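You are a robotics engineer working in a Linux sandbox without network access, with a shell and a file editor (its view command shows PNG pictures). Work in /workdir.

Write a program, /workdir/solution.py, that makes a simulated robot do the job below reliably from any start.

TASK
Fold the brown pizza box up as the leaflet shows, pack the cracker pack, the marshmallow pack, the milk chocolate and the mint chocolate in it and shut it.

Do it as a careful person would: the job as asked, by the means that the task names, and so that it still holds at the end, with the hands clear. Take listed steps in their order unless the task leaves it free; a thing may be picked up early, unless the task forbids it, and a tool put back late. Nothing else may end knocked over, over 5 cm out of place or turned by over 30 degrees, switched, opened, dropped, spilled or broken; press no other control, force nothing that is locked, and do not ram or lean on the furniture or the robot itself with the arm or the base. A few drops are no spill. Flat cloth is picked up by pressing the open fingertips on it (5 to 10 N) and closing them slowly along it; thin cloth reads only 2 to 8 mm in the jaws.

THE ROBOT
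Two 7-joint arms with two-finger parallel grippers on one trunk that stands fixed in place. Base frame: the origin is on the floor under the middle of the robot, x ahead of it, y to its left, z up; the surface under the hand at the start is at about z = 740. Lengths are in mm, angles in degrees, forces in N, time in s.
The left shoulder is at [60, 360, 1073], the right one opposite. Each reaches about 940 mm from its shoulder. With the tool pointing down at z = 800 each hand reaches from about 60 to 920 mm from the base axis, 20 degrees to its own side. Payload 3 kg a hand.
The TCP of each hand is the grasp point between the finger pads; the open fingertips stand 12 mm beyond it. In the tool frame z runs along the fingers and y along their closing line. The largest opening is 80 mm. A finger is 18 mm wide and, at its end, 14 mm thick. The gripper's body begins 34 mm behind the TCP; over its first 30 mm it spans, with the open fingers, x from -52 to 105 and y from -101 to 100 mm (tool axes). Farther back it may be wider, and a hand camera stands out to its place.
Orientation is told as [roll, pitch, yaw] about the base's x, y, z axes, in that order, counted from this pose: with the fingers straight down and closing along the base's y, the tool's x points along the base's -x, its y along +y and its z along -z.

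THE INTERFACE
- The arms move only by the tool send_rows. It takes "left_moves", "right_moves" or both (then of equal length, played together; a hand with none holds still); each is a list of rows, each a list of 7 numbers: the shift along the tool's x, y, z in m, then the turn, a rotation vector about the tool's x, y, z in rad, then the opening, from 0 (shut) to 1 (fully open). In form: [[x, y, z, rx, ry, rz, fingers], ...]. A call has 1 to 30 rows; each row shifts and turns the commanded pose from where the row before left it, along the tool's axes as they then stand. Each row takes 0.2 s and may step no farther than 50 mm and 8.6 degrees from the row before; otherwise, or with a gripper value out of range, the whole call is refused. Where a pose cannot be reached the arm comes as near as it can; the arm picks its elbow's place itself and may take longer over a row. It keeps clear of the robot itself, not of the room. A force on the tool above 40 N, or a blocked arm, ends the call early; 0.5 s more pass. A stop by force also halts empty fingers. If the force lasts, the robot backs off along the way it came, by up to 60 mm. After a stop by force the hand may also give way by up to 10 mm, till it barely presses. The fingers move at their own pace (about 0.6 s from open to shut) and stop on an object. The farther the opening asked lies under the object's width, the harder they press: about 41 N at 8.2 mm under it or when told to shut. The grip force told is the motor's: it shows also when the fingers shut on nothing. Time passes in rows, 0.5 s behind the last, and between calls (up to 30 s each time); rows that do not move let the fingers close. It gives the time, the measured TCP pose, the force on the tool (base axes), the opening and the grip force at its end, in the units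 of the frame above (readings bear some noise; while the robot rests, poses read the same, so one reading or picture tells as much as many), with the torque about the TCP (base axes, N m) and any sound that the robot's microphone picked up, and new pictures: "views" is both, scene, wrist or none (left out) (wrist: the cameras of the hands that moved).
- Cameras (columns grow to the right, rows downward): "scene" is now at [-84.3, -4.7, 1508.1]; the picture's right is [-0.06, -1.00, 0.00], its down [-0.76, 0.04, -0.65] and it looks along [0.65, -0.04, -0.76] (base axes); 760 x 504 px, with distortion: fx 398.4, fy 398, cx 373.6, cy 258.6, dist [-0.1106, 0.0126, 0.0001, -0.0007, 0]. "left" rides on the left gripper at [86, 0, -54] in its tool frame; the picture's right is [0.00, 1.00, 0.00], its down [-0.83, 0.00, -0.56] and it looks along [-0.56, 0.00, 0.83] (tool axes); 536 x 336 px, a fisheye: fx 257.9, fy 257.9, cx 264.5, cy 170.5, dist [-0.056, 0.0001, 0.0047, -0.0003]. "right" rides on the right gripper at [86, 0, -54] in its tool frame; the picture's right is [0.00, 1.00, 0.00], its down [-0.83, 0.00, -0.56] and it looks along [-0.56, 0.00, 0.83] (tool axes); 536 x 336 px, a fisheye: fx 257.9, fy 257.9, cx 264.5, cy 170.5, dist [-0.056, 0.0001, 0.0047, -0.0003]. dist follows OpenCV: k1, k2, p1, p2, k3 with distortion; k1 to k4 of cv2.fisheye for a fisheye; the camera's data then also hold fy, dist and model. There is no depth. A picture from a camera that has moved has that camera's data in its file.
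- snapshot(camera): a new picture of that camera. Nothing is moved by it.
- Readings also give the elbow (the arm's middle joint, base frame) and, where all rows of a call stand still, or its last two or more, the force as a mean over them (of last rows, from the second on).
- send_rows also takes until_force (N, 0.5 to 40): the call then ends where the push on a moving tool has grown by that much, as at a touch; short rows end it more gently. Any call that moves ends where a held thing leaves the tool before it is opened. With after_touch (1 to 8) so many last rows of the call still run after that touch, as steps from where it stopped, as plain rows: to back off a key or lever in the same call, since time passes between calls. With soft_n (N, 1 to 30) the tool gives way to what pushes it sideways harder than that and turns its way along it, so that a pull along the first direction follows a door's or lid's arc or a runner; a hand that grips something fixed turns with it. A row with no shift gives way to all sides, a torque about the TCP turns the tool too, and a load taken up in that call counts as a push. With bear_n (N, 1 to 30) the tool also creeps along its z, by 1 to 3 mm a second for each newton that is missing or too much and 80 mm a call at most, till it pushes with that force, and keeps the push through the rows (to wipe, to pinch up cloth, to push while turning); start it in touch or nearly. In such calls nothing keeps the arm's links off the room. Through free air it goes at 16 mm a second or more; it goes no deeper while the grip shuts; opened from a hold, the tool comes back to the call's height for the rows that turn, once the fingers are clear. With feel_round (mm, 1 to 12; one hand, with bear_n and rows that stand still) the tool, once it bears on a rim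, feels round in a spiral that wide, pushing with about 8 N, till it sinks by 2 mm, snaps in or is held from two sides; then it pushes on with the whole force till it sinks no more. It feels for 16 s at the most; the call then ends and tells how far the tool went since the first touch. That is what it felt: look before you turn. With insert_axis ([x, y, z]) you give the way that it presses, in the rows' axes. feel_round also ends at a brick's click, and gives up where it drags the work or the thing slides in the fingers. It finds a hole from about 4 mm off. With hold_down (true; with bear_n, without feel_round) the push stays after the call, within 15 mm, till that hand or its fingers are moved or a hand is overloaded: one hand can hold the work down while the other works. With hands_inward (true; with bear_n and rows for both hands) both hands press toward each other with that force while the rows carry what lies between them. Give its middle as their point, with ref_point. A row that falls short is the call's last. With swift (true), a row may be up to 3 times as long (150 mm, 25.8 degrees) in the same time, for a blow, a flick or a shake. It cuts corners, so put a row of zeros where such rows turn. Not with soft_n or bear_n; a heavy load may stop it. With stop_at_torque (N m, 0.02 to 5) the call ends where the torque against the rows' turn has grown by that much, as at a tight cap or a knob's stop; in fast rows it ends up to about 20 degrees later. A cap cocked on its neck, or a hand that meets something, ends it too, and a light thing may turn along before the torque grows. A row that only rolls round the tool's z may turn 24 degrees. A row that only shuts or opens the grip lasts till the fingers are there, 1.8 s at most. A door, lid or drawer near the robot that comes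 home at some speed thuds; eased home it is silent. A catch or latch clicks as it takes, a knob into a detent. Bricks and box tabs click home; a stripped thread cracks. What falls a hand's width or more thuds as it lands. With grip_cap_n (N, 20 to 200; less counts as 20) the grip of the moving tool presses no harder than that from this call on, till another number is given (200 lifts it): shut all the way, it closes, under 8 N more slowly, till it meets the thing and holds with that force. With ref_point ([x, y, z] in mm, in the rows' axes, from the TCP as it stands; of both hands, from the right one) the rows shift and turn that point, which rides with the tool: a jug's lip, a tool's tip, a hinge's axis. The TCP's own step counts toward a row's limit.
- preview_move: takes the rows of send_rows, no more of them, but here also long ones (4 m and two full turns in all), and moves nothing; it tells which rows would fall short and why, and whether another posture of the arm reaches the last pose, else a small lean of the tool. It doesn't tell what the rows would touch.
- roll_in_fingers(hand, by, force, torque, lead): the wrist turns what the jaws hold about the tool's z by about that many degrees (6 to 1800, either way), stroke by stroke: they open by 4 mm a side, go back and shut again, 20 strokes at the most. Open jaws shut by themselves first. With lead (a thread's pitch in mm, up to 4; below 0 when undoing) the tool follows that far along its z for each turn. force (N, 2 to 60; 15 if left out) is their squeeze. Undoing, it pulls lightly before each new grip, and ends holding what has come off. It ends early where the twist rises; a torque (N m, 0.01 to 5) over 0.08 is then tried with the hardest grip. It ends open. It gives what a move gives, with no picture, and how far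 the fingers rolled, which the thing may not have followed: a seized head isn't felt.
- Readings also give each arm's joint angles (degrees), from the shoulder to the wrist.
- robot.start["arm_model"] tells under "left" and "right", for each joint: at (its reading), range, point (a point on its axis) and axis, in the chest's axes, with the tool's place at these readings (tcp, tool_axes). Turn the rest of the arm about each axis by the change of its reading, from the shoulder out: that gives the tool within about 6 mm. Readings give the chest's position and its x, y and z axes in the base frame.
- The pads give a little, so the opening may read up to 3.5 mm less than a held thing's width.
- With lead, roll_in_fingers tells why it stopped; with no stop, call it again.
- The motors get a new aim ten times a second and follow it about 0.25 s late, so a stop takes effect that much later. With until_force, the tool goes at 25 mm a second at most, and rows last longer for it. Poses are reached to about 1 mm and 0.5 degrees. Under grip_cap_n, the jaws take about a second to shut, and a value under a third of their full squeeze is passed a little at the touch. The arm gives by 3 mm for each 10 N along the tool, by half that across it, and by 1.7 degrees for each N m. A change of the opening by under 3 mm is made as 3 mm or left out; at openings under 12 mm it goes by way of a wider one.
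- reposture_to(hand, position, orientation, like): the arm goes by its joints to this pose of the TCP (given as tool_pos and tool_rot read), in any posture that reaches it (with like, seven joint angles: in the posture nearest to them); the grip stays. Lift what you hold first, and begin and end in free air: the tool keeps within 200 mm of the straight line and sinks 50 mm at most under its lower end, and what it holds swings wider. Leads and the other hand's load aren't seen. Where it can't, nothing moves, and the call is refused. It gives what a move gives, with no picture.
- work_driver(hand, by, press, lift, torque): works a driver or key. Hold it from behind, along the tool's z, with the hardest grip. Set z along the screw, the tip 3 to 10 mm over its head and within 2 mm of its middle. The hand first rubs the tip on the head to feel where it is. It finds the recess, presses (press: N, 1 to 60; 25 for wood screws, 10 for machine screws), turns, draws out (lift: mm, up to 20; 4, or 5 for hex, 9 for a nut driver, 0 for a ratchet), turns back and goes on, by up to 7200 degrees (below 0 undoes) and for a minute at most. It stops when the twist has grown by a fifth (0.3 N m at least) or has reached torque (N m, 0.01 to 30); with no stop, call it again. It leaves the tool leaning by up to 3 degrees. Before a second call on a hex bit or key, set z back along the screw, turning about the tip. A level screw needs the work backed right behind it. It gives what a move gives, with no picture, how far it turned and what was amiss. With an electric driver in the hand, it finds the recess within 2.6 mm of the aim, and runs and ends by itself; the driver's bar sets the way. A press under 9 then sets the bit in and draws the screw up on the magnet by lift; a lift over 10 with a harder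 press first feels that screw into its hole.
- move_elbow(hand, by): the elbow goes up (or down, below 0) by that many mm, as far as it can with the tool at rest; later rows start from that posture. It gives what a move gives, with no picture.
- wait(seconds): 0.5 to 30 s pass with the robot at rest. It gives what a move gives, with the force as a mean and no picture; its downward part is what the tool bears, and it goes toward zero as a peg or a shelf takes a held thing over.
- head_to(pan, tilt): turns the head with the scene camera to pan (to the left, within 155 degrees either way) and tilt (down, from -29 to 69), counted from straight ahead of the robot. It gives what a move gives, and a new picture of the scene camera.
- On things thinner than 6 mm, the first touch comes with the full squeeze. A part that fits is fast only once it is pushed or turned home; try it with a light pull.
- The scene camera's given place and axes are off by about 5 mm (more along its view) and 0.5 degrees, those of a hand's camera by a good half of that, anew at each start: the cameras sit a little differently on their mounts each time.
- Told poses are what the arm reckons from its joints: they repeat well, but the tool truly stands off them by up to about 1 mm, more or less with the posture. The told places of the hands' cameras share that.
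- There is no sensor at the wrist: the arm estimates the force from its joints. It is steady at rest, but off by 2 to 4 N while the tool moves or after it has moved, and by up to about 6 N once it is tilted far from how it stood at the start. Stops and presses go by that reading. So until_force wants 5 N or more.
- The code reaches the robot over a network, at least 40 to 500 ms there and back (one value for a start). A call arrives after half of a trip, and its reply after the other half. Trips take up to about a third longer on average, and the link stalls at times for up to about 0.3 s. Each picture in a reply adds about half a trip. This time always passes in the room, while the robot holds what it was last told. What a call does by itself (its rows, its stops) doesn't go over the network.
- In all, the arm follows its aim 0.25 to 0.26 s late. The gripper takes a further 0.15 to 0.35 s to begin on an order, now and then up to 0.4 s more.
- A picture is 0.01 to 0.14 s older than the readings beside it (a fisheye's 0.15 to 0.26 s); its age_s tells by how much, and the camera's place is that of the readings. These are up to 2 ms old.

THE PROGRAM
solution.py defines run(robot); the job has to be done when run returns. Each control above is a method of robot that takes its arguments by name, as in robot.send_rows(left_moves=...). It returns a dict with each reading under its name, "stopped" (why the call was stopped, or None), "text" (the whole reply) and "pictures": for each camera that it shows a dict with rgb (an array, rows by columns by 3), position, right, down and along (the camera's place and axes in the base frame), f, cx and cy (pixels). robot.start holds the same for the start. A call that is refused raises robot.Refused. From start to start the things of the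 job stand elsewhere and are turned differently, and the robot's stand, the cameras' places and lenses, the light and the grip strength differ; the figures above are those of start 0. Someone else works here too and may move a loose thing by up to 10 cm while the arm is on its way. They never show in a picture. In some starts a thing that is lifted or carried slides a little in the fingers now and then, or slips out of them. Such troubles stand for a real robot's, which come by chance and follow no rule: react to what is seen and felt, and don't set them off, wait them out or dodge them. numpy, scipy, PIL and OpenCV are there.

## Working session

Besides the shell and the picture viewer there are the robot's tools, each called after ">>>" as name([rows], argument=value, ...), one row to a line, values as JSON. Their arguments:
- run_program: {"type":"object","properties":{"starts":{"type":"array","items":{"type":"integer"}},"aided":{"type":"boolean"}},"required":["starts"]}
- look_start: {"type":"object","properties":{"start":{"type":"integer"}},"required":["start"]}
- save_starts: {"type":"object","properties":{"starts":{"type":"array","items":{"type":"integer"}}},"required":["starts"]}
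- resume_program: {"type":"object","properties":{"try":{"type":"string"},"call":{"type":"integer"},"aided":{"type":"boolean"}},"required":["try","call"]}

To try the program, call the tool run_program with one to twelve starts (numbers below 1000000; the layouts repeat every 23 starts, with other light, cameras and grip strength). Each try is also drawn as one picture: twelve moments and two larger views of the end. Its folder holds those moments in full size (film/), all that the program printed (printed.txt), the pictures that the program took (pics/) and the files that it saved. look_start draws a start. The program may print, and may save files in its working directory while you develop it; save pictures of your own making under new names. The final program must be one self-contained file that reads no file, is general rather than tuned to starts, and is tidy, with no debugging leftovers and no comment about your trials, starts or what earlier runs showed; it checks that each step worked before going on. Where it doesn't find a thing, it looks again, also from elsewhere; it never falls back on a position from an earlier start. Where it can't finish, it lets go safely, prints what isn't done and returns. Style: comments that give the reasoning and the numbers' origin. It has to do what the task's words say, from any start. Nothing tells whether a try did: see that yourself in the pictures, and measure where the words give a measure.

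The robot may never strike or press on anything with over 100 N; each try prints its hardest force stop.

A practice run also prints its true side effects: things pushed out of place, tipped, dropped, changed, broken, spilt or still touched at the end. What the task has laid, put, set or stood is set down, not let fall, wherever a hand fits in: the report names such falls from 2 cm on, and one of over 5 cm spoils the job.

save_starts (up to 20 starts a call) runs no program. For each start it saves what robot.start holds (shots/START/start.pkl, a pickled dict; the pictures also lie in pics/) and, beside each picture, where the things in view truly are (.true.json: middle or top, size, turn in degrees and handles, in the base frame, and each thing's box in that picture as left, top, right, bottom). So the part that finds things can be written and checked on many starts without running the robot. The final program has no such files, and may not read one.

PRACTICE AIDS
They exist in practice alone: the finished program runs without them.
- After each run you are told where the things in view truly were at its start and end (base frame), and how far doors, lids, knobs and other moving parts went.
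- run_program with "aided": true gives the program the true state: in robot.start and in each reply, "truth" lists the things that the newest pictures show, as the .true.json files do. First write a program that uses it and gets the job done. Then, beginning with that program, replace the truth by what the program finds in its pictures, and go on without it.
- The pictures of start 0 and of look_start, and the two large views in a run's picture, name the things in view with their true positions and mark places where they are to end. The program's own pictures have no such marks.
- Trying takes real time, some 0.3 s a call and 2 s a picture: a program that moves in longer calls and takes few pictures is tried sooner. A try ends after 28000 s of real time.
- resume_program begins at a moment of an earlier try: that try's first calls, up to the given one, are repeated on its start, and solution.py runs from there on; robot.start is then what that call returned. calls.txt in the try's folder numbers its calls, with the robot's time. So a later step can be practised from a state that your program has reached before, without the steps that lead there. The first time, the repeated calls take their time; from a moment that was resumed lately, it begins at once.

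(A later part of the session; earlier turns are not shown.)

```bash
cd /workdir; cat dev/p0.py dev/p1.py
```

```text
"""Folds a flat pizza box blank, packs four packs into it and shuts it.

Lengths are in mm, angles in degrees, forces in N.  The "box frame" has its origin on the table under
the middle of the box's floor, x to the box's right, y toward the lid and z up.
"""
import functools
import itertools
import math
import re
from collections import namedtuple

import cv2
import numpy as np
from scipy.optimize import least_squares
from scipy.spatial import ConvexHull
from scipy.spatial.transform import Rotation

X, Y, Z = np.eye(3)
HANDS = ('left', 'right')
SIDE = {'left': -1, 'right': 1}     # sign of the box's x on which each hand works
TABLE_Z = 740
Pose = namedtuple('Pose', 'p R opening')        # of a hand: its TCP, its axes and its jaws


class Trouble(Exception):
    """A step did not come out as it should."""


def vec(*values):
    return np.array(values, float)


def unit(v):
    return v / np.linalg.norm(v, axis=-1, keepdims=True)


def sin(deg):
    return np.sin(np.radians(deg))


def cos(deg):
    return np.cos(np.radians(deg))


def turn(axis, deg):
    return Rotation.from_rotvec(axis * math.radians(deg)).as_matrix()


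def wrap(deg, period=360):
    return (deg + period / 2) % period - period / 2


class Frame:
    """An upright frame on the table: its origin and the direction of its x axis."""

    def __init__(self, x, y, z, yaw):
        self.origin, self.yaw, self.axes = vec(x, y, z), yaw, turn(Z, yaw)

    def out(self, points):
        return self.origin + np.asarray(points, float) @ self.axes.T

    def into(self, points):
        return (np.asarray(points, float) - self.origin) @ self.axes

    def pose(self, pose):
        return Pose(self.out(pose.p), self.axes @ pose.R, pose.opening)

    def moved(self, dx, dy, dyaw):
        return Frame(*self.out((dx, dy, 0)), self.yaw + dyaw)

    def toward(self, other, share):
        return Frame(*self.origin + share * (other.origin - self.origin), self.yaw + share * wrap(other.yaw - self.yaw))


# ---------------------------------------------------------------------------------------------------
# The blank.  All figures were measured on rectified pictures of it.  The card is 3 mm thick and folds
# about its middle plane.
# ---------------------------------------------------------------------------------------------------
HALF = 1.5
FLOOR_X, FLOOR_Y, WALL = 79, 84, 47.5
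TIP_Y = -184                        # free edge of the inner wall, between its two tabs
BACK, LID, LID_X, RIM = 49, 159, 74.5, 40     # back wall, lid length and half width, wings' and flap's width
LID_Y, FLAP_Y = FLOOR_Y + BACK, FLOOR_Y + BACK + LID


def both_sides(half):
    return half + [(-x, y) for x, y in half[::-1]]


def make_panels():
    """name: (kind of fold, parent, point on the crease, direction away from the parent, convex outline)"""
    panels = {
        'floor': (None, None, (0, 0), Y, both_sides([(79, -84), (79, 84)])),
        'front': ('front', 'floor', (0, -84), -Y, both_sides([(79.5, -131.5), (79.5, -84)])),
        'top': ('top', 'front', (0, -131.5), -Y, both_sides([(77, -138.5), (77, -131.5)])),
        'inner': ('inner', 'top', (0, -138.5), -Y, both_sides([(75, TIP_Y), (75, -138.5)])),
        'back': ('back', 'floor', (0, 84), Y, both_sides([(79.5, 84), (79.5, LID_Y)])),
        'lid': ('lid', 'back', (0, LID_Y), Y, both_sides([(LID_X, LID_Y), (LID_X, FLAP_Y)])),
        'flap': ('flap', 'lid', (0, FLAP_Y), Y, both_sides([(69, FLAP_Y), (58, FLAP_Y + RIM)]))}
    wing = [(7, 0), (9, 10), (17, 20), (30, 31), (51, 40), (137, 40), (152, 0)]
    for hand, k in SIDE.items():
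        def mirrored(outline):
            return [(k * x, y) for x, y in outline]
        side = hand + ' side'
        panels[side] = (side, 'floor', (k * 79, 0), k * X, mirrored([(79, -81), (126.5, -81), (126.5, 81), (79, 81)]))
        for end, e, y in ((' front ear', -1, -81), (' back ear', 1, 81)):
            panels[hand + end] = (hand + end, side, (0, y), e * Y, mirrored(
                [(82, y), (125, y), (125, e * 119 - 1), (116, e * 138.5 - 1), (82, e * 138.5 - 1)]))
        panels[hand + ' tab'] = (None, 'inner', (0, 0), Y, mirrored([(26, -187), (60, -187), (60, TIP_Y), (26, TIP_Y)]))
        panels[hand + ' wing'] = (hand + ' wing', 'lid', (k * LID_X, 0), k * X,
                                  mirrored([(LID_X + r, LID_Y + d) for d, r in wing]))
    return panels


PANELS = make_panels()
# Creases show as dark lines while both their panels lie flat: (the outer panel, from, to).
CREASES = [('front', (-72, -84), (72, -84)), ('back', (-72, 84), (72, 84)), ('lid', (-68, LID_Y), (68, LID_Y)),
           ('flap', (-62, FLAP_Y), (62, FLAP_Y))]
CREASES += [(hand + part, (k * x, y0), (k * x, y1)) for hand, k in SIDE.items()
            for part, x, y0, y1 in ((' side', FLOOR_X, -72, 76), (' wing', LID_X, 150, 278))]


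def fold_up(folds):
    """Where each panel's flat coordinates lie in the box frame, as (R, t), for these crease angles."""
    places = {}
    for name, (_, parent, point, away, _) in PANELS.items():
        R, t = places.get(parent, (np.eye(3), HALF * Z))
        Q, point = turn(np.cross(away, Z), folds.get(name, 0)), vec(*point, 0)
        places[name] = R @ Q, t + R @ (point - Q @ point)
    return places


def spaced(a, b, step=6):
    """Points along the line from a to b, clear of its ends, and its direction."""
    a, b = np.array(a, float), np.array(b, float)
    n = int(np.linalg.norm(b - a) / step)
    return [(a + (b - a) * (i + 1) / (n + 1), unit(b - a)) for i in range(n)]


def make_marks():
    """Sample points on both faces' edges of every panel, and on the creases."""
    marks = []
    for index, panel in enumerate(PANELS.values()):
        outline = panel[4]
        for a, b in zip(outline, outline[1:] + outline[:1]):
            marks += [(index, p, d, False) for z in (-HALF, HALF) for p, d in spaced((*a, z), (*b, z))]
    for name, a, b in CREASES:
        marks += [(list(PANELS).index(name), p, d, True) for p, d in spaced((*a, HALF), (*b, HALF))]
    return [np.array(column) for column in zip(*marks)]


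MARK_PANEL, MARK_POINT, MARK_ALONG, MARK_CREASE = make_marks()


def mark_places(places, which=slice(None), shift=0.0):
    R, t = (np.array(part)[MARK_PANEL[which]] for part in zip(*places.values()))
    return np.einsum('nij,nj->ni', R, MARK_POINT[which] + shift * MARK_ALONG[which]) + t


def shadow(eye, points, z=0.0):
    """Where the rays from the eye through the points meet the level z."""
    return eye + (points - eye) * ((z - eye[2]) / (points[..., 2:] - eye[2]))


def faces_seen(eye, places, spots):
    """What the eye (box frame) sees before these spots on the table: how far that face of the card looks up
    (its normal's z), and the height at which it is met, which is negative for the bare table."""
    upward, top = np.zeros(spots.shape[:-1]), np.full(spots.shape[:-1], -9.0)
    for (R, t), panel in zip(places.values(), PANELS.values()):
        corners = np.array([(x, y, z) for x, y in panel[4] for z in (-HALF, HALF)]) @ R.T + t
        hull = ConvexHull(shadow(eye, corners)[:, :2]).equations
        hit = np.nonzero((spots[..., :2] @ hull[:, :2].T < -hull[:, 2]).all(-1))
        facing = (eye - t) @ R[:, 2]
        height = eye[2] * (1 - facing / ((eye - spots[hit]) @ R[:, 2] + 1e-9))
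        height = height.clip(corners[:, 2].min(), corners[:, 2].max())
        upward[hit] = np.where(height > top[hit], R[2, 2] * np.sign(facing), upward[hit])
        top[hit] = np.maximum(height, top[hit])
    return upward, top


def visible_marks(eye, places):
    """The marks to be seen from the eye.  Card that faces up is bright and steep card is dark, so these are the rim
    of what shows bright, and the creases in it.  Gives their numbers, their shadows and their outward normals there."""
    spots = shadow(eye, mark_places(places))
    normals = np.cross(unit(shadow(eye, mark_places(places, shift=1.0)) - spots + 1e-9 * X), Z)
    upward, top = faces_seen(eye, places, spots + vec(-6, -3.5, -1, 1, 3.5, 6)[:, None, None] * normals)
    bright = upward > cos(60)
    flip = bright[4]
    normals[flip] *= -1
    inner, outer = np.where(flip, bright[3:5], bright[1:3]), np.where(flip, bright[:3], bright[3:])
    rim = inner.all(0) & ~outer.any(0) & ~MARK_CREASE
    crease = MARK_CREASE & ((upward > cos(5)) & (top < 4)).all(0)
    which = np.flatnonzero(rim | crease)
    return which, spots[which], normals[which]


# ---------------------------------------------------------------------------------------------------
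# Pictures
# ---------------------------------------------------------------------------------------------------
class View:
    """A picture with its camera.  mount corrects the told place: a shift (mm) and a turn (degrees)."""

    def __init__(self, name, picture, mount):
        self.name, self.picture = name, picture
        self.told_axes = Rotation.from_matrix(np.array([picture[k] for k in ('right', 'down', 'along')]).T).as_matrix()
        self.remount(mount)
        self.logs = np.log(cv2.GaussianBlur(np.asarray(picture['rgb'], np.float32), (0, 0), 0.7) + 4)
        r, g, b = np.moveaxis(self.logs, 2, 0)
        # Card is lighter and yellower than wood.  Green set against this mix of red and blue stays the
        # same in shade and under glare; its weight makes hue and lightness count about alike.
        self.card = g + 4 * (g - 0.65 * r - 0.35 * b)
        self.light = (r + g) / 2
        # The hands, the leaflet and glare are far less brown than wood and card: they count as unseen.
        brown = cv2.GaussianBlur(r - b, (0, 0), 1.2)
        self.card[brown < np.percentile(brown, 75) - 0.5] = math.nan

    def remount(self, mount):
        self.eye = np.array(self.picture['position']) + self.told_axes @ mount[:3]
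        self.axes = self.told_axes @ Rotation.from_rotvec(np.radians(mount[3:])).as_matrix()

    def project(self, points):
        x, y, z = np.moveaxis((points - self.eye) @ self.axes, -1, 0)
        c, k = self.picture, self.picture['dist']
        if c['model'] == 'fisheye':
            r = np.hypot(x, y) + 1e-9
            t = np.arctan2(r, z)
            s = t * np.polyval([k[3], k[2], k[1], k[0], 1], t * t) / r
            u, v, seen = x * s, y * s, t < 1.02      # the picture's round rim lies at about 1.05 rad
        else:
            a, b = x / np.maximum(z, 1), y / np.maximum(z, 1)
            r2 = a * a + b * b
            s = np.polyval([k[4], k[1], k[0], 1], r2)
            u = a * s + 2 * k[2] * a * b + k[3] * (r2 + 2 * a * a)
            v = b * s + k[2] * (r2 + 2 * b * b) + 2 * k[3] * a * b
            seen = r2 < 2
        return np.where(seen[..., None], np.stack([c['f'] * u + c['cx'], c['fy'] * v + c['cy']], -1), -9.0)

    def sample(self, image, points):
        """The image's values at a 2-D array of points; NaN outside the picture."""
        uv = self.project(points).astype(np.float32)
        if not uv.size:
            return np.zeros(uv.shape[:2])
        return cv2.remap(image, uv[..., 0], uv[..., 1], cv2.INTER_LINEAR, borderValue=(math.nan,) * 4)


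def grid(frame, xs, ys, z=0.0):
    x, y = np.meshgrid(xs, ys)
    return frame.out(np.stack([x, y, np.full(x.shape, float(z))], -1))


def slopes(image, blur, soft):
    """The image's gradient, scaled so that any edge well above soft counts about 1."""
    image = cv2.GaussianBlur(image, (0, 0), blur)
    g = np.nan_to_num(np.stack(np.gradient(image)[::-1], -1))
    return (g / (np.linalg.norm(g, axis=-1, keepdims=True) + soft)).astype(np.float32)


def search_box(views, frame, folds, reach, turns):
    """The frame within reach of the given one at which the box's outline best follows the edges in the views."""
    cell, radius = 3, 130                       # mm per cell; cells to the farthest point of the outline
    span = np.arange(-radius - reach // cell, radius + reach // cell + 1) * cell
    maps = [slopes(v.sample(v.card, grid(frame, span, span)), 1.2, 0.04) for v in views]
    outlines = [visible_marks(frame.into(v.eye), fold_up(folds)) for v in views]
    best = -1, frame
    for angle in turns:
        score = 0
        for edges, (which, spots, normals) in zip(maps, outlines):
            keep, R = ~MARK_CREASE[which], turn(Z, angle)
            u, v = (np.round(spots[keep] @ R.T / cell).astype(int)[:, :2] + radius).clip(0, 2 * radius).T
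            pattern = np.zeros((2 * radius + 1, 2 * radius + 1, 2), np.float32)
            pattern[v, u] = -(normals[keep] @ R.T)[:, :2] / keep.sum()
            score = score + cv2.matchTemplate(edges, pattern, cv2.TM_CCORR) / len(views)
        row, column = np.unravel_index(score.argmax(), score.shape)
        if score.max() > best[0]:
            best = score.max(), frame.moved(span[column + radius], span[row + radius], angle)
    return best[1]


def find_edges(view, frame, folds, reach):
    """Looks across each visible mark, up to reach mm either way, for the card's edge or the crease's line."""
    which, spots, normals = visible_marks(frame.into(view.eye), fold_up(folds))
    step, arm = 0.5, 5                          # an edge is compared 2.5 mm to either side, a line 4 mm
    offsets = np.arange(-reach - 8 * step, reach + 8.5 * step, step)
    across = spots[:, None] + offsets[None, :, None] * normals[:, None]
    strips = [frame.out(across + side * np.cross(normals, Z)[:, None]) for side in (-2, 0, 2)]
    card, light = (np.mean([view.sample(image, s) for s in strips], 0) for image in (view.card, view.light))
    n = len(offsets)

    def at(profile, shift):
        return profile[:, 8 + shift:n - 8 + shift]

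    edge = sum(at(card, -k) - at(card, k) for k in range(1, arm + 1)) / arm
    line = (at(light, -8) + at(light, 8)) / 2 - (at(light, -2) + at(light, 0) + at(light, 2)) / 3
    # Scaled by the least contrast that stands out from the grain of wood and card.
    strength = np.where(MARK_CREASE[which, None], line / 0.025, edge / 0.15)
    inside = np.isfinite(strength).all(1)
    strength = np.nan_to_num(strength)
    peak = strength.argmax(1).clip(1, strength.shape[1] - 2)
    a, b, c = (strength[np.arange(len(peak)), peak + k] for k in (-1, 0, 1))
    found = inside & (b > 1) & (b >= a) & (b >= c)
    offset = offsets[8 + peak] + step * (a - c) / (2 * (a - 2 * b + c) - 1e-9)
    # The card's cut face is darker than its top, so a lower edge shows 0.5 mm too far in, an upper one too far out.
    offset -= np.where(MARK_CREASE[which], 0, MARK_POINT[which, 2] / 3)
    points = frame.out(spots + offset[:, None] * normals)[found]
    normals = normals[found] @ frame.axes.T
    pixels = np.linalg.norm(view.project(points + normals) - view.project(points), axis=1)
    return dict(which=which[found], rays=(points - view.eye) @ view.axes, normals=normals,
                weight=pixels.clip(0, 1.2), offset=offset[found], expected=which[inside])


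def fit_box(views, frame, folds, free=(), mounts=None, reach=7):
    """Fits the box's place, the crease angles named in free and, if given, the cameras' mounts to the views.
    Gives the frame, the folds, and for each panel how many marks were met and how many were in view."""
    folds, names = dict(folds), list(mounts or ())
    mount_error = vec(3, 3, 3, 0.3, 0.3, 0.3)       # of a hand's camera, by the robot's data sheet

    def unpack(p):
        for i, name in enumerate(names):
            mounts[name] = p[3 + len(free) + 6 * i:][:6].copy()
        for view in views:
            if view.name in names:
                view.remount(mounts[view.name])
        return frame.moved(*p[:3]), {**folds, **dict(zip(free, p[3:]))}

    def misses(p):
        place, angles = unpack(p)
        places, z = fold_up(angles), frame.origin[2]
        return [e['weight'] * np.sum(e['normals'] * (shadow(v.eye, place.out(mark_places(places, e['which'])), z)
                                                     - shadow(v.eye, v.eye + e['rays'] @ v.axes.T, z)), 1)
                for v, e in zip(views, edges)]

    def residuals(p):
        # The weak pull toward the last values keeps what the views do not show from running off.
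        return np.concatenate(misses(p) + [0.02 * (p - start)] + [mounts[n] / mount_error for n in names])

    for width in (reach, reach / 2 + 1, 3, 2.5):
        edges = [find_edges(view, frame, folds, width) for view in views]
        start = np.concatenate([np.zeros(3), [folds.get(n, 0) for n in free]] + [mounts[n] for n in names])
        p = least_squares(residuals, start, loss='cauchy', f_scale=width / 5, x_scale='jac', max_nfev=10).x
        met = np.concatenate([e['which'][abs(miss) < 1.2] for e, miss in zip(edges, misses(p))])
        frame, folds = unpack(p)
    counts = [np.bincount(MARK_PANEL[marks], minlength=len(PANELS))
              for marks in (met, np.concatenate([e['expected'] for e in edges]))]
    return frame, folds, dict(zip(PANELS, zip(*counts)))


def share_met(counts, names=PANELS):
    met, expected = np.sum([counts[name] for name in names], 0)
    return met / max(expected, 8)


def measure_fold(views, frame, folds, name, angles):
    """The one of these angles of a crease at which the edges that swing with it are met best, and how well (0 to 1).
    Seen edge on, they lie on the crease itself, where any raised panel has an edge; so such marks do not count."""
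    _, parent, point, away, _ = PANELS[name]
    swings = np.linalg.norm(mark_places(fold_up({name: 60})) - mark_places(fold_up({})), axis=1) > 12
    R, t = fold_up(folds)[parent]
    crease = (vec(*point, 0) + np.outer((0, 10), np.cross(away, Z))) @ R.T + t

    def score(angle):
        met, expected, tried = 0, 10, {**folds, name: angle}          # a few marks may be met by chance
        for view in views:
            edges, eye = find_edges(view, frame, tried, 3), frame.into(view.eye)
            a, b = shadow(eye, crease)
            counts = swings & (abs(np.cross(shadow(eye, mark_places(fold_up(tried))) - a, unit(b - a))[:, 2]) > 8)
            met += counts[edges['which']] @ (1 - (edges['offset'] / 3) ** 2)
            expected += counts[edges['expected']].sum()
        return met / expected

    scores = [score(angle) for angle in angles]
    return angles[np.argmax(scores)], max(scores)
```

```bash
cd /workdir; ls tries 2>/dev/null | tail; ls; ls runs/057_start51 runs/057_start51/*/ | head -80; cat dev/mont.py; cat dev/ft.py; cat dev/vt.py
```

```text
dev
log.txt
pics
runs
shots
solution.py
start0
runs/057_start51:
calls.txt
film
film.png
log.txt
looks.pkl
pics
printed.txt
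solution.py

runs/057_start51/film/:
00_0s.png
01_13s.png
02_34s.png
03_53s.png
04_71s.png
05_83s.png
06_103s.png
07_119s.png
08_140s.png
09_168s.png
10_188s.png
11_215s.png

runs/057_start51/pics/:
000_left.json
000_left.png
000_right.json
000_right.png
000_scene.json
000_scene.png
003_scene.json
003_scene.png
004_scene.json
004_scene.png
009_left.json
009_left.png
010_right.json
010_right.png
014_left.json
014_left.png
015_right.json
015_right.png
021_left.json
021_left.png
034_left.json
034_left.png
040_left.json
040_left.png
054_left.json
054_left.png
061_right.json
061_right.png
075_right.json
075_right.png
078_scene.json
078_scene.png
081_left.json
081_left.png
095_left.json
095_left.png
101_left.json
101_left.png
102_right.json
102_right.png
118_left.json
118_left.png
119_right.json
119_right.png
123_scene.json
123_scene.png
127_left.json
127_left.png
128_right.json
128_right.png
import sys,glob,cv2,numpy as np
# usage: mont.py [run-prefix|last] pattern cols scale [idx...]
run=sorted(glob.glob('/workdir/runs/*'))[-1] if sys.argv[1]=='last' else sorted(glob.glob('/workdir/runs/'+sys.argv[1]+'*'))[-1]
fs=sorted(glob.glob(run+'/'+sys.argv[2])); cols=int(sys.argv[3]); sc=float(sys.argv[4])
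print(len(fs),'files')
crop=None; idx=[]
for a in sys.argv[5:]:
    if ',' in a: crop=[int(v) for v in a.split(',')]
    elif ':' in a: idx+=list(range(len(fs)))[slice(*[int(v) if v else None for v in a.split(':')])]
    else: idx.append(int(a))
if idx: fs=[fs[i] for i in idx]
ims=[]
for f in fs:
    im=cv2.imread(f)
    if crop: im=im[crop[1]:crop[3],crop[0]:crop[2]]
    if ('left' in f.split('/')[-1] or 'right' in f.split('/')[-1]) and '/pics/' in f: im=im[::-1,::-1]
    im=cv2.resize(im,None,fx=sc,fy=sc,interpolation=cv2.INTER_CUBIC if sc>1 else cv2.INTER_AREA)
    cv2.putText(im,f.split('/')[-1][:-4],(3,14),0,0.5,(0,255,255),1); ims.append(im)
H=max(i.shape[0] for i in ims); Wd=max(i.shape[1] for i in ims)
out=np.zeros((H*((len(ims)+cols-1)//cols),Wd*cols,3),np.uint8)
for k,i in enumerate(ims): out[k//cols*H:k//cols*H+i.shape[0],k%cols*Wd:k%cols*Wd+i.shape[1]]=i
cv2.imwrite('/tmp/a.png',out)
"""front wall: locked or sprung, from saved looks"""
import sys, glob, pickle
exec(open('/workdir/dev/vt.py').read())
LOCK={'front':90,'top':86,'inner':94,'left side':89,'right side':89,'left front ear':90,'right front ear':90}
SPR={**LOCK,'front':53,'top':54,'inner':62,'left side':86,'right side':86,'left front ear':85,'right front ear':85}
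for f in sorted(glob.glob('/workdir/runs/0[45][0-9]_*/looks.pkl')):
    try: L=pickle.load(open(f,'rb'))
    except Exception as e: continue
    for l in L:
        if l['step'][:1]!=['fold_front'] or len(l['pics'])!=2: continue
        T=l['truth']; a={k[16:]:round(t['now']) for k,t in T.items() if 'now' in t}
        views=[View(n,p,l['mounts'][n]) for n,p in l['pics']]
        fr=Frame(*l['box']); out=[]
        for st in (LOCK,SPR):
            fo={**l['folds'],**st}
            f2,_,c=fit_box(views,fr,fo)
            out.append((round(share_met(c),2),round(share_met(c,['front','top','inner']),2),[tuple(map(int,c[k])) for k in ('front','top','inner')]))
        print(f.split('/')[3],l['n'],[a.get(k) for k in ('front wall','wall top','inner wall')],*out,flush=True)
import sys,glob,json,time; sys.path.insert(0,'/workdir/dev')
for f in ('p0','p1','p1b'): exec(open(f'/workdir/dev/{f}.py').read())
np.set_printoptions(precision=2,suppress=True,linewidth=170)
def loadpic(path):
    d=json.load(open(path.replace('.png','.json'))); d['rgb']=cv2.imread(path)[:,:,::-1].copy(); return d
def V_(path,mount=None): return View(path.split('_')[-1][:-4],loadpic(path),np.zeros(6) if mount is None else mount)
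def truth(n): return {t['name']:t for c in ('scene','left','right') for t in json.load(open(f'/workdir/shots/{n%23}/pics/000_{c}.true.json'))['things']}
def tframe(n):
    t=truth(n); b=t['brown pizza box']
    piv = {'front wall': (0, -84), 'back wall': (0, 84), 'left side': (-79, 2), 'right side': (79, 2),'lid':(0,133),'lid flap':(0,292),'wall top': (0, -132), 'inner wall': (0, -139)}
    P=[(complex(*v),complex(*t['brown pizza box '+k]['pivot'][:2])) for k,v in piv.items() if 'brown pizza box '+k in t]+[(0,complex(*b['centre'][:2]))]
    a,q=np.array(P).T; r=np.sum((q-q.mean())*np.conj(a-a.mean())); r/=abs(r); o=q.mean()-r*a.mean()
    return Frame(o.real,o.imag,740,np.degrees(np.angle(r)))
def err(f,t): return np.r_[t.into(f.origin)[:2],wrap(f.yaw-t.yaw)]
def overlay(v,frame,folds,sc=2,reach=2.5):
    im=cv2.resize(np.ascontiguousarray(v.picture['rgb'][:,:,::-1]),None,fx=sc,fy=sc,interpolation=cv2.INTER_CUBIC)
    w,s,n=visible_marks(frame.into(v.eye),fold_up(folds)); e=find_edges(v,frame,folds,reach)
    for k,(u,vv) in zip(w,v.project(frame.out(s))): cv2.circle(im,(int(round((u+.5)*sc-.5)),int(round((vv+.5)*sc-.5))),1,(0,255,0) if k in e['which'] else (0,0,255),-1)
    return im
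```

```bash
cd /workdir; python3 dev/mont.py 057_start51 'pics/1[01]*.png' 2 1.4; head -c 3000 runs/057_start51/printed.txt; grep -n "box \[" runs/057_start51/log.txt | cut -c1-200; sed -n 1,200p dev/hook.py
```

```text
4 files
survey 13 t20; set_out 105 t202; Stopped at setting out the blank: the box is not to be seen.  Not done: setting out the blank, folding the sides, folding the ears, folding the front wall, folding the wings, folding the flap, packing, shutting the lid.
let_go 107 t206; 22:13 t20 [] box [541, -104, -148] err [0.4, -0.2, 0.0] share [0.75, 0.7] true {} est {}
159:82 t159 ['set_out'] box [541, -104, -148] err [0.3, -0.4, 0.0] share [0.8] true {} est {}
180:97 t183 ['set_out'] box [456, -43, -90] err [67.0, 84.0, -57.0] share [0.09, 0.05] true {} est {}
191:105 t202 ['set_out'] box [456, -43, -90] err [67.0, 84.0, -57.0] share [0.12, 0.05] true {} est {}


# ===== development hooks (not part of the final program) =====
import pickle as _pk, time as _tm
_log = open('log.txt', 'w')
def _w(*a, show=False):
    print(*a, file=_log, flush=True)
    if show: print(*a)
def _r(v, d=0): return np.round(np.array(v, float), d).tolist() if d else np.round(np.array(v, float)).astype(int).tolist()
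_NM = {'front wall': 'front', 'wall top': 'top', 'inner wall': 'inner', 'back wall': 'back', 'lid flap': 'flap'}
_RANGE = [[-164.0, 164.0], [-99.0, 99.0], [-164.0, 164.0], [6.0, 174.0], [-164.0, 164.0], [-33.0, 179.0], [-209.0, 119.0]]
class _Spy:
    def __init__(s, robot):
        s.r, s.start, s.Refused, s.n, s.t, s.truth, s.pic = robot, robot.start, robot.Refused, 0, 0, {}, 0
    def __getattr__(s, name):
        def call(**k):
            s.n += 1
            try: r = getattr(s.r, name)(**k)
            except s.Refused as e:
                _w(s.n, name, 'REFUSED', str(e)[:200], show=True); raise
            s.t = r.get('time_s', s.t)
            for t in r.get('truth') or []:
                o = s.truth.get(t['name'])
                if o and t['name'] in (*PACKS, 'brown pizza box') and np.linalg.norm(vec(*t['centre']) - o['centre']) > 8: _w('      MOVED', t['name'], _r(o['centre']), _r(t['centre']), 'since', o['at'], 'tilt', t.get('tilt'))
                s.truth[t['name']] = dict(t, at=s.n)
            if name == 'snapshot': _w(s.n, 'snapshot', k['camera']); return r
            what = ''.join(h[0].upper() + str(len(k[h + '_moves'])) for h in HANDS if h + '_moves' in k) or name + ' ' + k.get('hand', '')
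            notes = [l for l in r['text'].split('\n') if 'heard' in l or 'out of reach' in l]
            j = _job[0]; loc = (lambda p: j.box.into(p)) if j and j.box else (lambda p: p); rot = (lambda f: f @ j.box.axes) if j and j.box else (lambda f: f)
            _w(s.n, f't{s.t:.0f}', what, *[f"| {_r(loc(vec(*r[h + '_tool_pos'])))} F{_r(rot(vec(*r[h + '_contact_force'])))} o{r[h + '_opening']:.1f}" for h in HANDS],
               *([_r(r[k['hand'] + '_joint angles'])] if 'hand' in k else []), (r['stopped'] or '')[:75], *[l[-90:] for l in notes],
               *[f'LIM{h[0]}{i + 1}={q:.0f}' for h in HANDS for i, (q, (lo, hi)) in enumerate(zip(r[h + '_joint angles'], _RANGE)) if min(q - lo, hi - q) < 8])
            if name == 'send_rows' and set(_stack) & set(_TRACE):
                for cam in _TRACE[(set(_stack) & set(_TRACE)).pop()].split():
                    s.n += 1
                    for t in s.r.snapshot(camera=cam).get('truth') or []: s.truth[t['name']] = dict(t, at=s.n)
                b = s.truth.get('brown pizza box')
                _w('        true', {''.join(w[0] for w in k.split()): v for k, v in _true_state(s)[1].items()}, b and (_r(loc(vec(*b['centre']))), b.get('tilt')))
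            if (r['stopped'] and 'until_force' not in k) or any('reach' in l for l in notes): print(s.n, _stack[-1:], (r['stopped'] or '')[:60], *[l[-75:] for l in notes])
            return r
        return call
_job, _stack, _looks, _TRACE = [None], [], [], {}
def _true_state(spy):
    T = {k: t for k, t in spy.truth.items() if t['at'] >= spy.n - 1}
    ang = {k[16:]: round(t['now']) for k, t in T.items() if k.startswith('brown pizza box ') and 'now' in t and abs(t['now']) > 2}
    return T, ang
def _wrap(name):
    f = getattr(Job, name)
    def g(self, *a, **k):
        _job[0] = self; _stack.append(name); spy = self.robot; c0 = _tm.process_time()
        _w('  ' * len(_stack) + '>>', name, *[x for x in a if isinstance(x, (str, dict)) and len(str(x)) < 40])
        try: return f(self, *a, **k)
        except Exception as e:
            _w('   !!', name, repr(e)[:150])
            if not isinstance(e, Trouble) and len(_stack) == 1: import traceback; _w(traceback.format_exc()[-900:], show=True)
            raise
        finally:
            _stack.pop()
            if name in ('locate', 'survey'):
                T, ang = _true_state(spy); b = T.get('brown pizza box') or spy.truth.get('brown pizza box')
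                e = b and self.box and _r([*self.box.into(vec(*b['centre']))[:2], wrap(b['yaw'] - self.box.yaw)], 1)
                _w(spy.n, f't{spy.t:.0f}', _stack[:1], 'box', self.box and _r([*self.box.origin[:2], self.box.yaw]), 'err', e, 'share', sorted(set(_shares))[::-1][:3], 'true', ang, 'est', {k: round(v) for k, v in self.folds.items()})
                _shares.clear()
                _looks.append(dict(n=spy.n, step=list(_stack), box=self.box and (*self.box.origin, self.box.yaw), folds=dict(self.folds), mounts=dict(self.mounts), card=self.card, truth=T,
                                   table=self.table and (*self.table.origin, self.table.yaw), packs={k: (*f.origin, f.yaw) for k, f in self.packs.items()},
                                   pics=[(v.name, v.picture) for v in self.views]))
                _pk.dump(_looks, open('looks.pkl', 'wb'))
            if name == 'measure': _w('      ->', a[0], round(self.angle(a[0])))
            if name in ('see_packs', 'find_packs'):
                for p, fr in self.packs.items():
                    t = spy.truth.get(p)
                    if t and t['at'] == spy.n: _w('      ', p, _r([*fr.origin[:2], fr.yaw]), 'err', _r([*fr.into(vec(*t['centre']))[:2], wrap(t['yaw'] - fr.yaw, 180)], 1), 'z', t['centre'][2])
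            if not _stack: print(name, spy.n, f't{spy.t:.0f}', end='; ')
    setattr(Job, name, g)
for _n, _f in list(vars(Job).items()):
    if callable(_f) and _n not in '__init__ go go_together rise fly view blocks_beside blocks_now blocks_later grasp_for lies_handy spot_for check_pinch work_room stand_aside insist angle views_from_above supports held_frame end_overhangs'.split(): _wrap(_n)
_shares, _sm, _mf = [], share_met, measure_fold
def share_met(*a):
    v = _sm(*a); _shares.append(round(float(v), 2)); return v
def measure_fold(*a):
    r = _mf(*a); _w('      measured', a[3], r[0], 'q', round(float(r[1]), 2)); return r
_run = run
def run(robot):
    _run(_Spy(robot))
```

View /tmp/a.png

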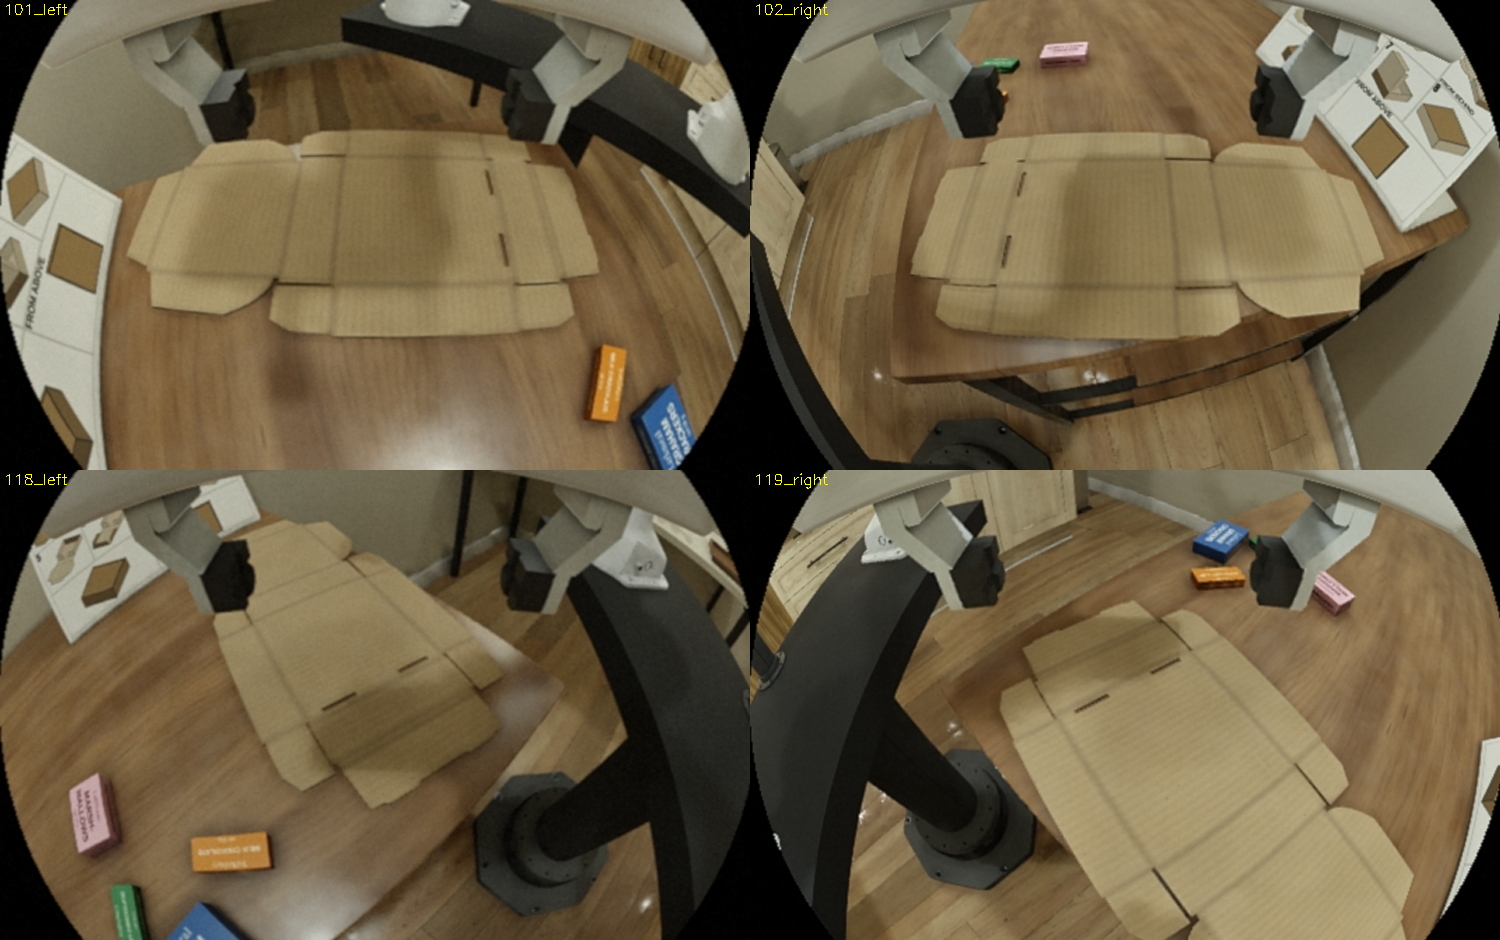

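```bash
cd /workdir; for f in runs/05[4-7]_*/log.txt; do echo "== $f"; awk '/>> carry/{c=1;n=0;next} c&&/^[0-9]/{n++; if(n>=2&&n<=8) print; if(n==9)c=0}' $f | cut -c1-110 | sed -e 's/ o0.0//g' | awk '{$1="";$2="";$3="";print}' | sed -n '2p;4,6p'; done | head -150
```

```text
== runs/054_start1/log.txt
== runs/054_start2/log.txt
   | [-141, 26, 13] F[0, 1, -1] | [141, 24, 13] F[3, -3, 0]
   | [-136, 26, 14] F[-5, -1, -1] | [134, 25, 14] F[8, -2, 1]
   | [-136, 25, 20] F[-6, -2, -2] | [134, 24, 19] F[7, -2, -2]
   | [-131, -220, 18] F[-6, -7, 0] | [58, -27, 19] F[6, 6, -2]
== runs/054_start20/log.txt
   | [-141, 24, 13] F[0, 0, 1] | [142, 25, 13] F[1, 1, 4]
   | [-136, 24, 13] F[-6, 0, 0] | [134, 25, 14] F[7, 2, 3]
   | [-135, 24, 18] F[-6, 0, -2] | [135, 24, 19] F[7, 2, -1]
   | [-86, -178, 18] F[-4, -4, -1] | [84, 33, 18] F[4, 6, 2]
== runs/054_start3/log.txt
   | [-141, 25, 13] F[0, -1, 2] | [141, 25, 13] F[1, -1, 1]
   | [-136, 25, 15] F[-6, 0, 1] | [134, 26, 13] F[8, -1, 0]
   | [-136, 25, 19] F[-5, 0, 0] | [134, 25, 18] F[6, -1, -2]
   | [-104, -203, 18] F[-3, -2, -1] | [69, 5, 18] F[3, 5, 0]
== runs/055_start1/log.txt
   | [-141, 25, 13] F[1, 0, 1] | [142, 26, 12] F[-3, 1, 2]
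   | [-135, 25, 14] F[-4, 1, 0] | [134, 25, 13] F[3, 1, 0]
   | [-136, 25, 19] F[-5, 0, 0] | [134, 26, 17] F[3, 2, -3]
   | [-119, -152, 18] F[-4, -6, 0] | [70, 40, 17] F[2, 6, -1]
== runs/055_start11/log.txt
   | [-140, -101, 16] F[0, 2, 2] | [141, -101, 13] F[-1, -1, 1]
   | [-131, -101, 16] F[-2, 1, 0] | [133, -100, 13] F[2, -1, 0]
   | [-131, -102, 21] F[-3, 0, -1] | [133, -101, 19] F[3, 1, -2]
   | [169, -287, 19] F[-1, -3, -1] | [201, -24, 19] F[-1, 3, -1]
== runs/055_start14/log.txt
   | [-141, 25, 13] F[1, -1, 1] | [141, 25, 13] F[0, -2, 0]
   | [-135, 24, 14] F[-5, 0, 1] | [135, 26, 14] F[7, -3, 3]
   | [-135, 25, 19] F[-4, 0, 0] | [135, 25, 19] F[6, -3, 1]
   | [-57, -127, 19] F[-3, -3, 1] | [150, 48, 19] F[4, 2, 0]
== runs/055_start21/log.txt
   | [-140, 24, 14] F[1, 1, 2] | [142, 26, 13] F[-1, -1, 1] o10.2 stopped in row 8 (right hand)
   | [-141, 23, 14] F[0, 0, 2] | [141, 24, 15] F[0, 0, 0]
   | [-135, 23, 15] F[-4, 1, 0] | [134, 25, 15] F[6, 0, 0]
   | [-135, 23, 20] F[-4, 1, 0] | [134, 25, 19] F[6, 0, -2]
== runs/056_start10/log.txt
   | [-141, 24, 13] F[-1, -2, 5] | [142, 25, 13] F[-1, 0, 4]
   | [-136, 25, 13] F[-7, -2, 1] | [135, 26, 13] F[5, 1, 1]
   | [-135, 24, 18] F[-8, 0, -1] | [135, 26, 18] F[6, 1, -1]
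   | [-188, -67, 18] F[-6, -2, 0] | [60, 39, 18] F[7, 4, -1]
== runs/056_start12/log.txt
   | [-141, 25, 12] F[0, -1, 3] | [142, 25, 13] F[0, 1, 4]
   | [-135, 24, 12] F[-7, -2, 0] | [135, 25, 13] F[2, 1, 1]
   | [-136, 24, 17] F[-6, -1, -1] | [134, 24, 18] F[3, 0, -1]
   | [-81, -217, 17] F[-6, -4, -1] | [96, -13, 17] F[5, 6, 0]
== runs/056_start22/log.txt
   | [-141, 24, 13] F[0, 3, 1] | [141, 24, 13] F[0, 0, 5]
   | [-135, 25, 14] F[-7, 0, 2] | [136, 24, 13] F[6, 2, 2]
   | [-135, 24, 18] F[-7, 2, 0] | [136, 24, 19] F[6, 0, 1]
   | [-215, 63, 18] F[-6, 2, -2] | [50, 4, 19] F[8, -2, 1]
== runs/056_start44/log.txt
   | [-140, 23, 15] F[2, 0, -2] | [141, 23, 14] F[0, 0, -1] o6.6 stopped in row 8 (right hand):
   | [-141, 23, 15] F[2, 0, -3] | [141, 25, 13] F[0, 0, 0]
   | [-135, 24, 15] F[-4, 0, -3] | [134, 25, 14] F[7, -2, 1]
   | [-135, 23, 20] F[-4, 0, -3] | [134, 25, 19] F[5, -1, -2]
== runs/056_start5/log.txt
   | [-142, 25, 13] F[-1, -1, 1] | [142, 26, 13] F[0, 1, 3]
   | [-135, 24, 15] F[-6, 0, 1] | [134, 25, 14] F[5, 0, 2]
   | [-135, 24, 20] F[-5, 2, 2] | [135, 25, 18] F[3, 0, 0]
   | [-45, -126, 19] F[-3, -6, 1] | [78, 114, 19] F[2, 5, -1]
== runs/056_start7/log.txt
   | [-141, 25, 13] F[0, 1, 2] | [143, 25, 13] F[0, 0, 0]
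   | [-134, 25, 14] F[-5, -1, 2] | [135, 25, 14] F[6, 1, 1]
   | [-134, 25, 19] F[-5, 1, -1] | [135, 26, 19] F[5, 2, 0]
   | [-184, -91, 19] F[-5, -3, 1] | [60, 25, 18] F[5, 2, -1]
== runs/056_start8/log.txt
   | [-141, 26, 14] F[-1, 1, 2] | [141, 26, 13] F[0, 0, 5]
   | [-136, 26, 15] F[-7, 0, 1] | [134, 26, 14] F[8, 0, 0]
   | [-136, 26, 19] F[-7, 1, 2] | [134, 25, 18] F[7, 0, -1]
   | [-35, -112, 18] F[-3, -4, 1] | [150, 84, 19] F[5, 4, 1]
== runs/056_start9/log.txt
   | [-141, 25, 13] F[0, -2, 1] | [142, 25, 13] F[-2, 1, 0] stopped in row 7 (right hand)
   | [-141, 25, 14] F[0, -1, 0] | [141, 25, 14] F[-1, 1, 1]
   | [-136, 25, 14] F[-7, 0, 1] | [134, 25, 14] F[5, 0, 3]
   | [-136, 25, 19] F[-5, 1, -2] | [134, 25, 18] F[5, -1, 0]
== runs/057_start48/log.txt
   | [-141, 26, 13] F[-2, 0, 2] | [141, 25, 13] F[2, 0, 3]
   | [-136, 26, 13] F[-6, 0, -1] | [134, 25, 13] F[7, 0, 2]
   | [-136, 25, 18] F[-5, 0, -1] | [134, 26, 18] F[5, 1, 0]
   | [-131, -220, 18] F[-7, -3, -1] | [58, -27, 18] F[5, 5, 0]
== runs/057_start49/log.txt
   | [-142, 25, 13] F[-1, -1, 4] | [141, 24, 13] F[0, 0, 2]
   | [-136, 24, 13] F[-6, 0, 0] | [134, 25, 13] F[6, -1, 1]
   | [-136, 24, 18] F[-6, -1, -1] | [135, 24, 18] F[6, -1, -1]
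   | [-106, -204, 17] F[-5, -7, -1] | [67, 4, 18] F[5, 6, -1]
== runs/057_start51/log.txt
   | [-140, 26, 13] F[1, -1, 4] | [143, 26, 13] F[0, 1, 3]
   | [-135, 25, 14] F[-7, -1, 0] | [136, 24, 13] F[6, 1, 1]
   | [-135, 25, 19] F[-1, -1, 1] | [136, 25, 18] F[-1, 1, 2]
   | [-54, -197, 20] F[-2, 0, 1] | [93, 28, 18] F[-1, 0, 2]
== runs/057_start53/log.txt
   | [-142, 25, 13] F[0, 0, 3] | [142, 25, 13] F[1, -1, 5]
   | [-136, 25, 13] F[-5, -1, 1] | [134, 25, 13] F[6, 0, 2]
   | [-136, 26, 18] F[-6, -1, -2] | [134, 25, 18] F[6, 1, 0]
   | [-186, -90, 18] F[-6, -3, 0] | [58, 25, 18] F[7, 4, 0]
== runs/057_start55/log.txt
   | [-143, 25, 13] F[-2, 0, 1] | [141, 24, 13] F[-2, 1, 3]
   | [-137, 24, 13] F[-7, 1, 0] | [134, 24, 14] F[5, 1, 2]
   | [-137, 24, 19] F[-8, 1, -1] | [134, 24, 19] F[5, 0, -1]
   | [-88, -161, 17] F[-5, -4, -1] | [70, 58, 19] F[4, 4, -1]
== runs/057_start62/log.txt
   | [-141, 25, 13] F[0, -2, 1] | [142, 26, 13] F[0, -1, 1]
   | [-136, 25, 13] F[-9, -2, 0] | [135, 26, 14] F[9, -2, 1]
   | [-136, 25, 18] F[-10, 1, -1] | [135, 25, 19] F[8, -2, -3]
   | [-38, -138, 17] F[-5, -6, 1] | [145, 61, 19] F[7, 3, -3]
== runs/057_start65/log.txt
   | [-141, 25, 13] F[-1, 0, 4] | [142, 26, 12] F[-1, -1, -2]
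   | [-135, 25, 14] F[-6, 0, 2] | [135, 25, 14] F[6, 0, 1]
   | [-136, 24, 19] F[-8, -1, 1] | [135, 25, 18] F[6, -1, -1]
   | [-5, -155, 17] F[-3, -5, -2] | [119, 85, 19] F[1, 3, -1]
== runs/057_start68/log.txt
   | [-141, 26, 13] F[0, 1, 2] | [140, 24, 13] F[0, 0, -2] o10.0 stopped in row 8 (right hand):
   | [-142, 25, 14] F[-1, 1, 0] | [141, 25, 13] F[1, -1, 0]
   | [-135, 26, 14] F[-5, 1, 1] | [135, 25, 13] F[5, 0, -1]
   | [-135, 25, 18] F[-5, 2, -1] | [135, 25, 18] F[4, -1, 0]
```

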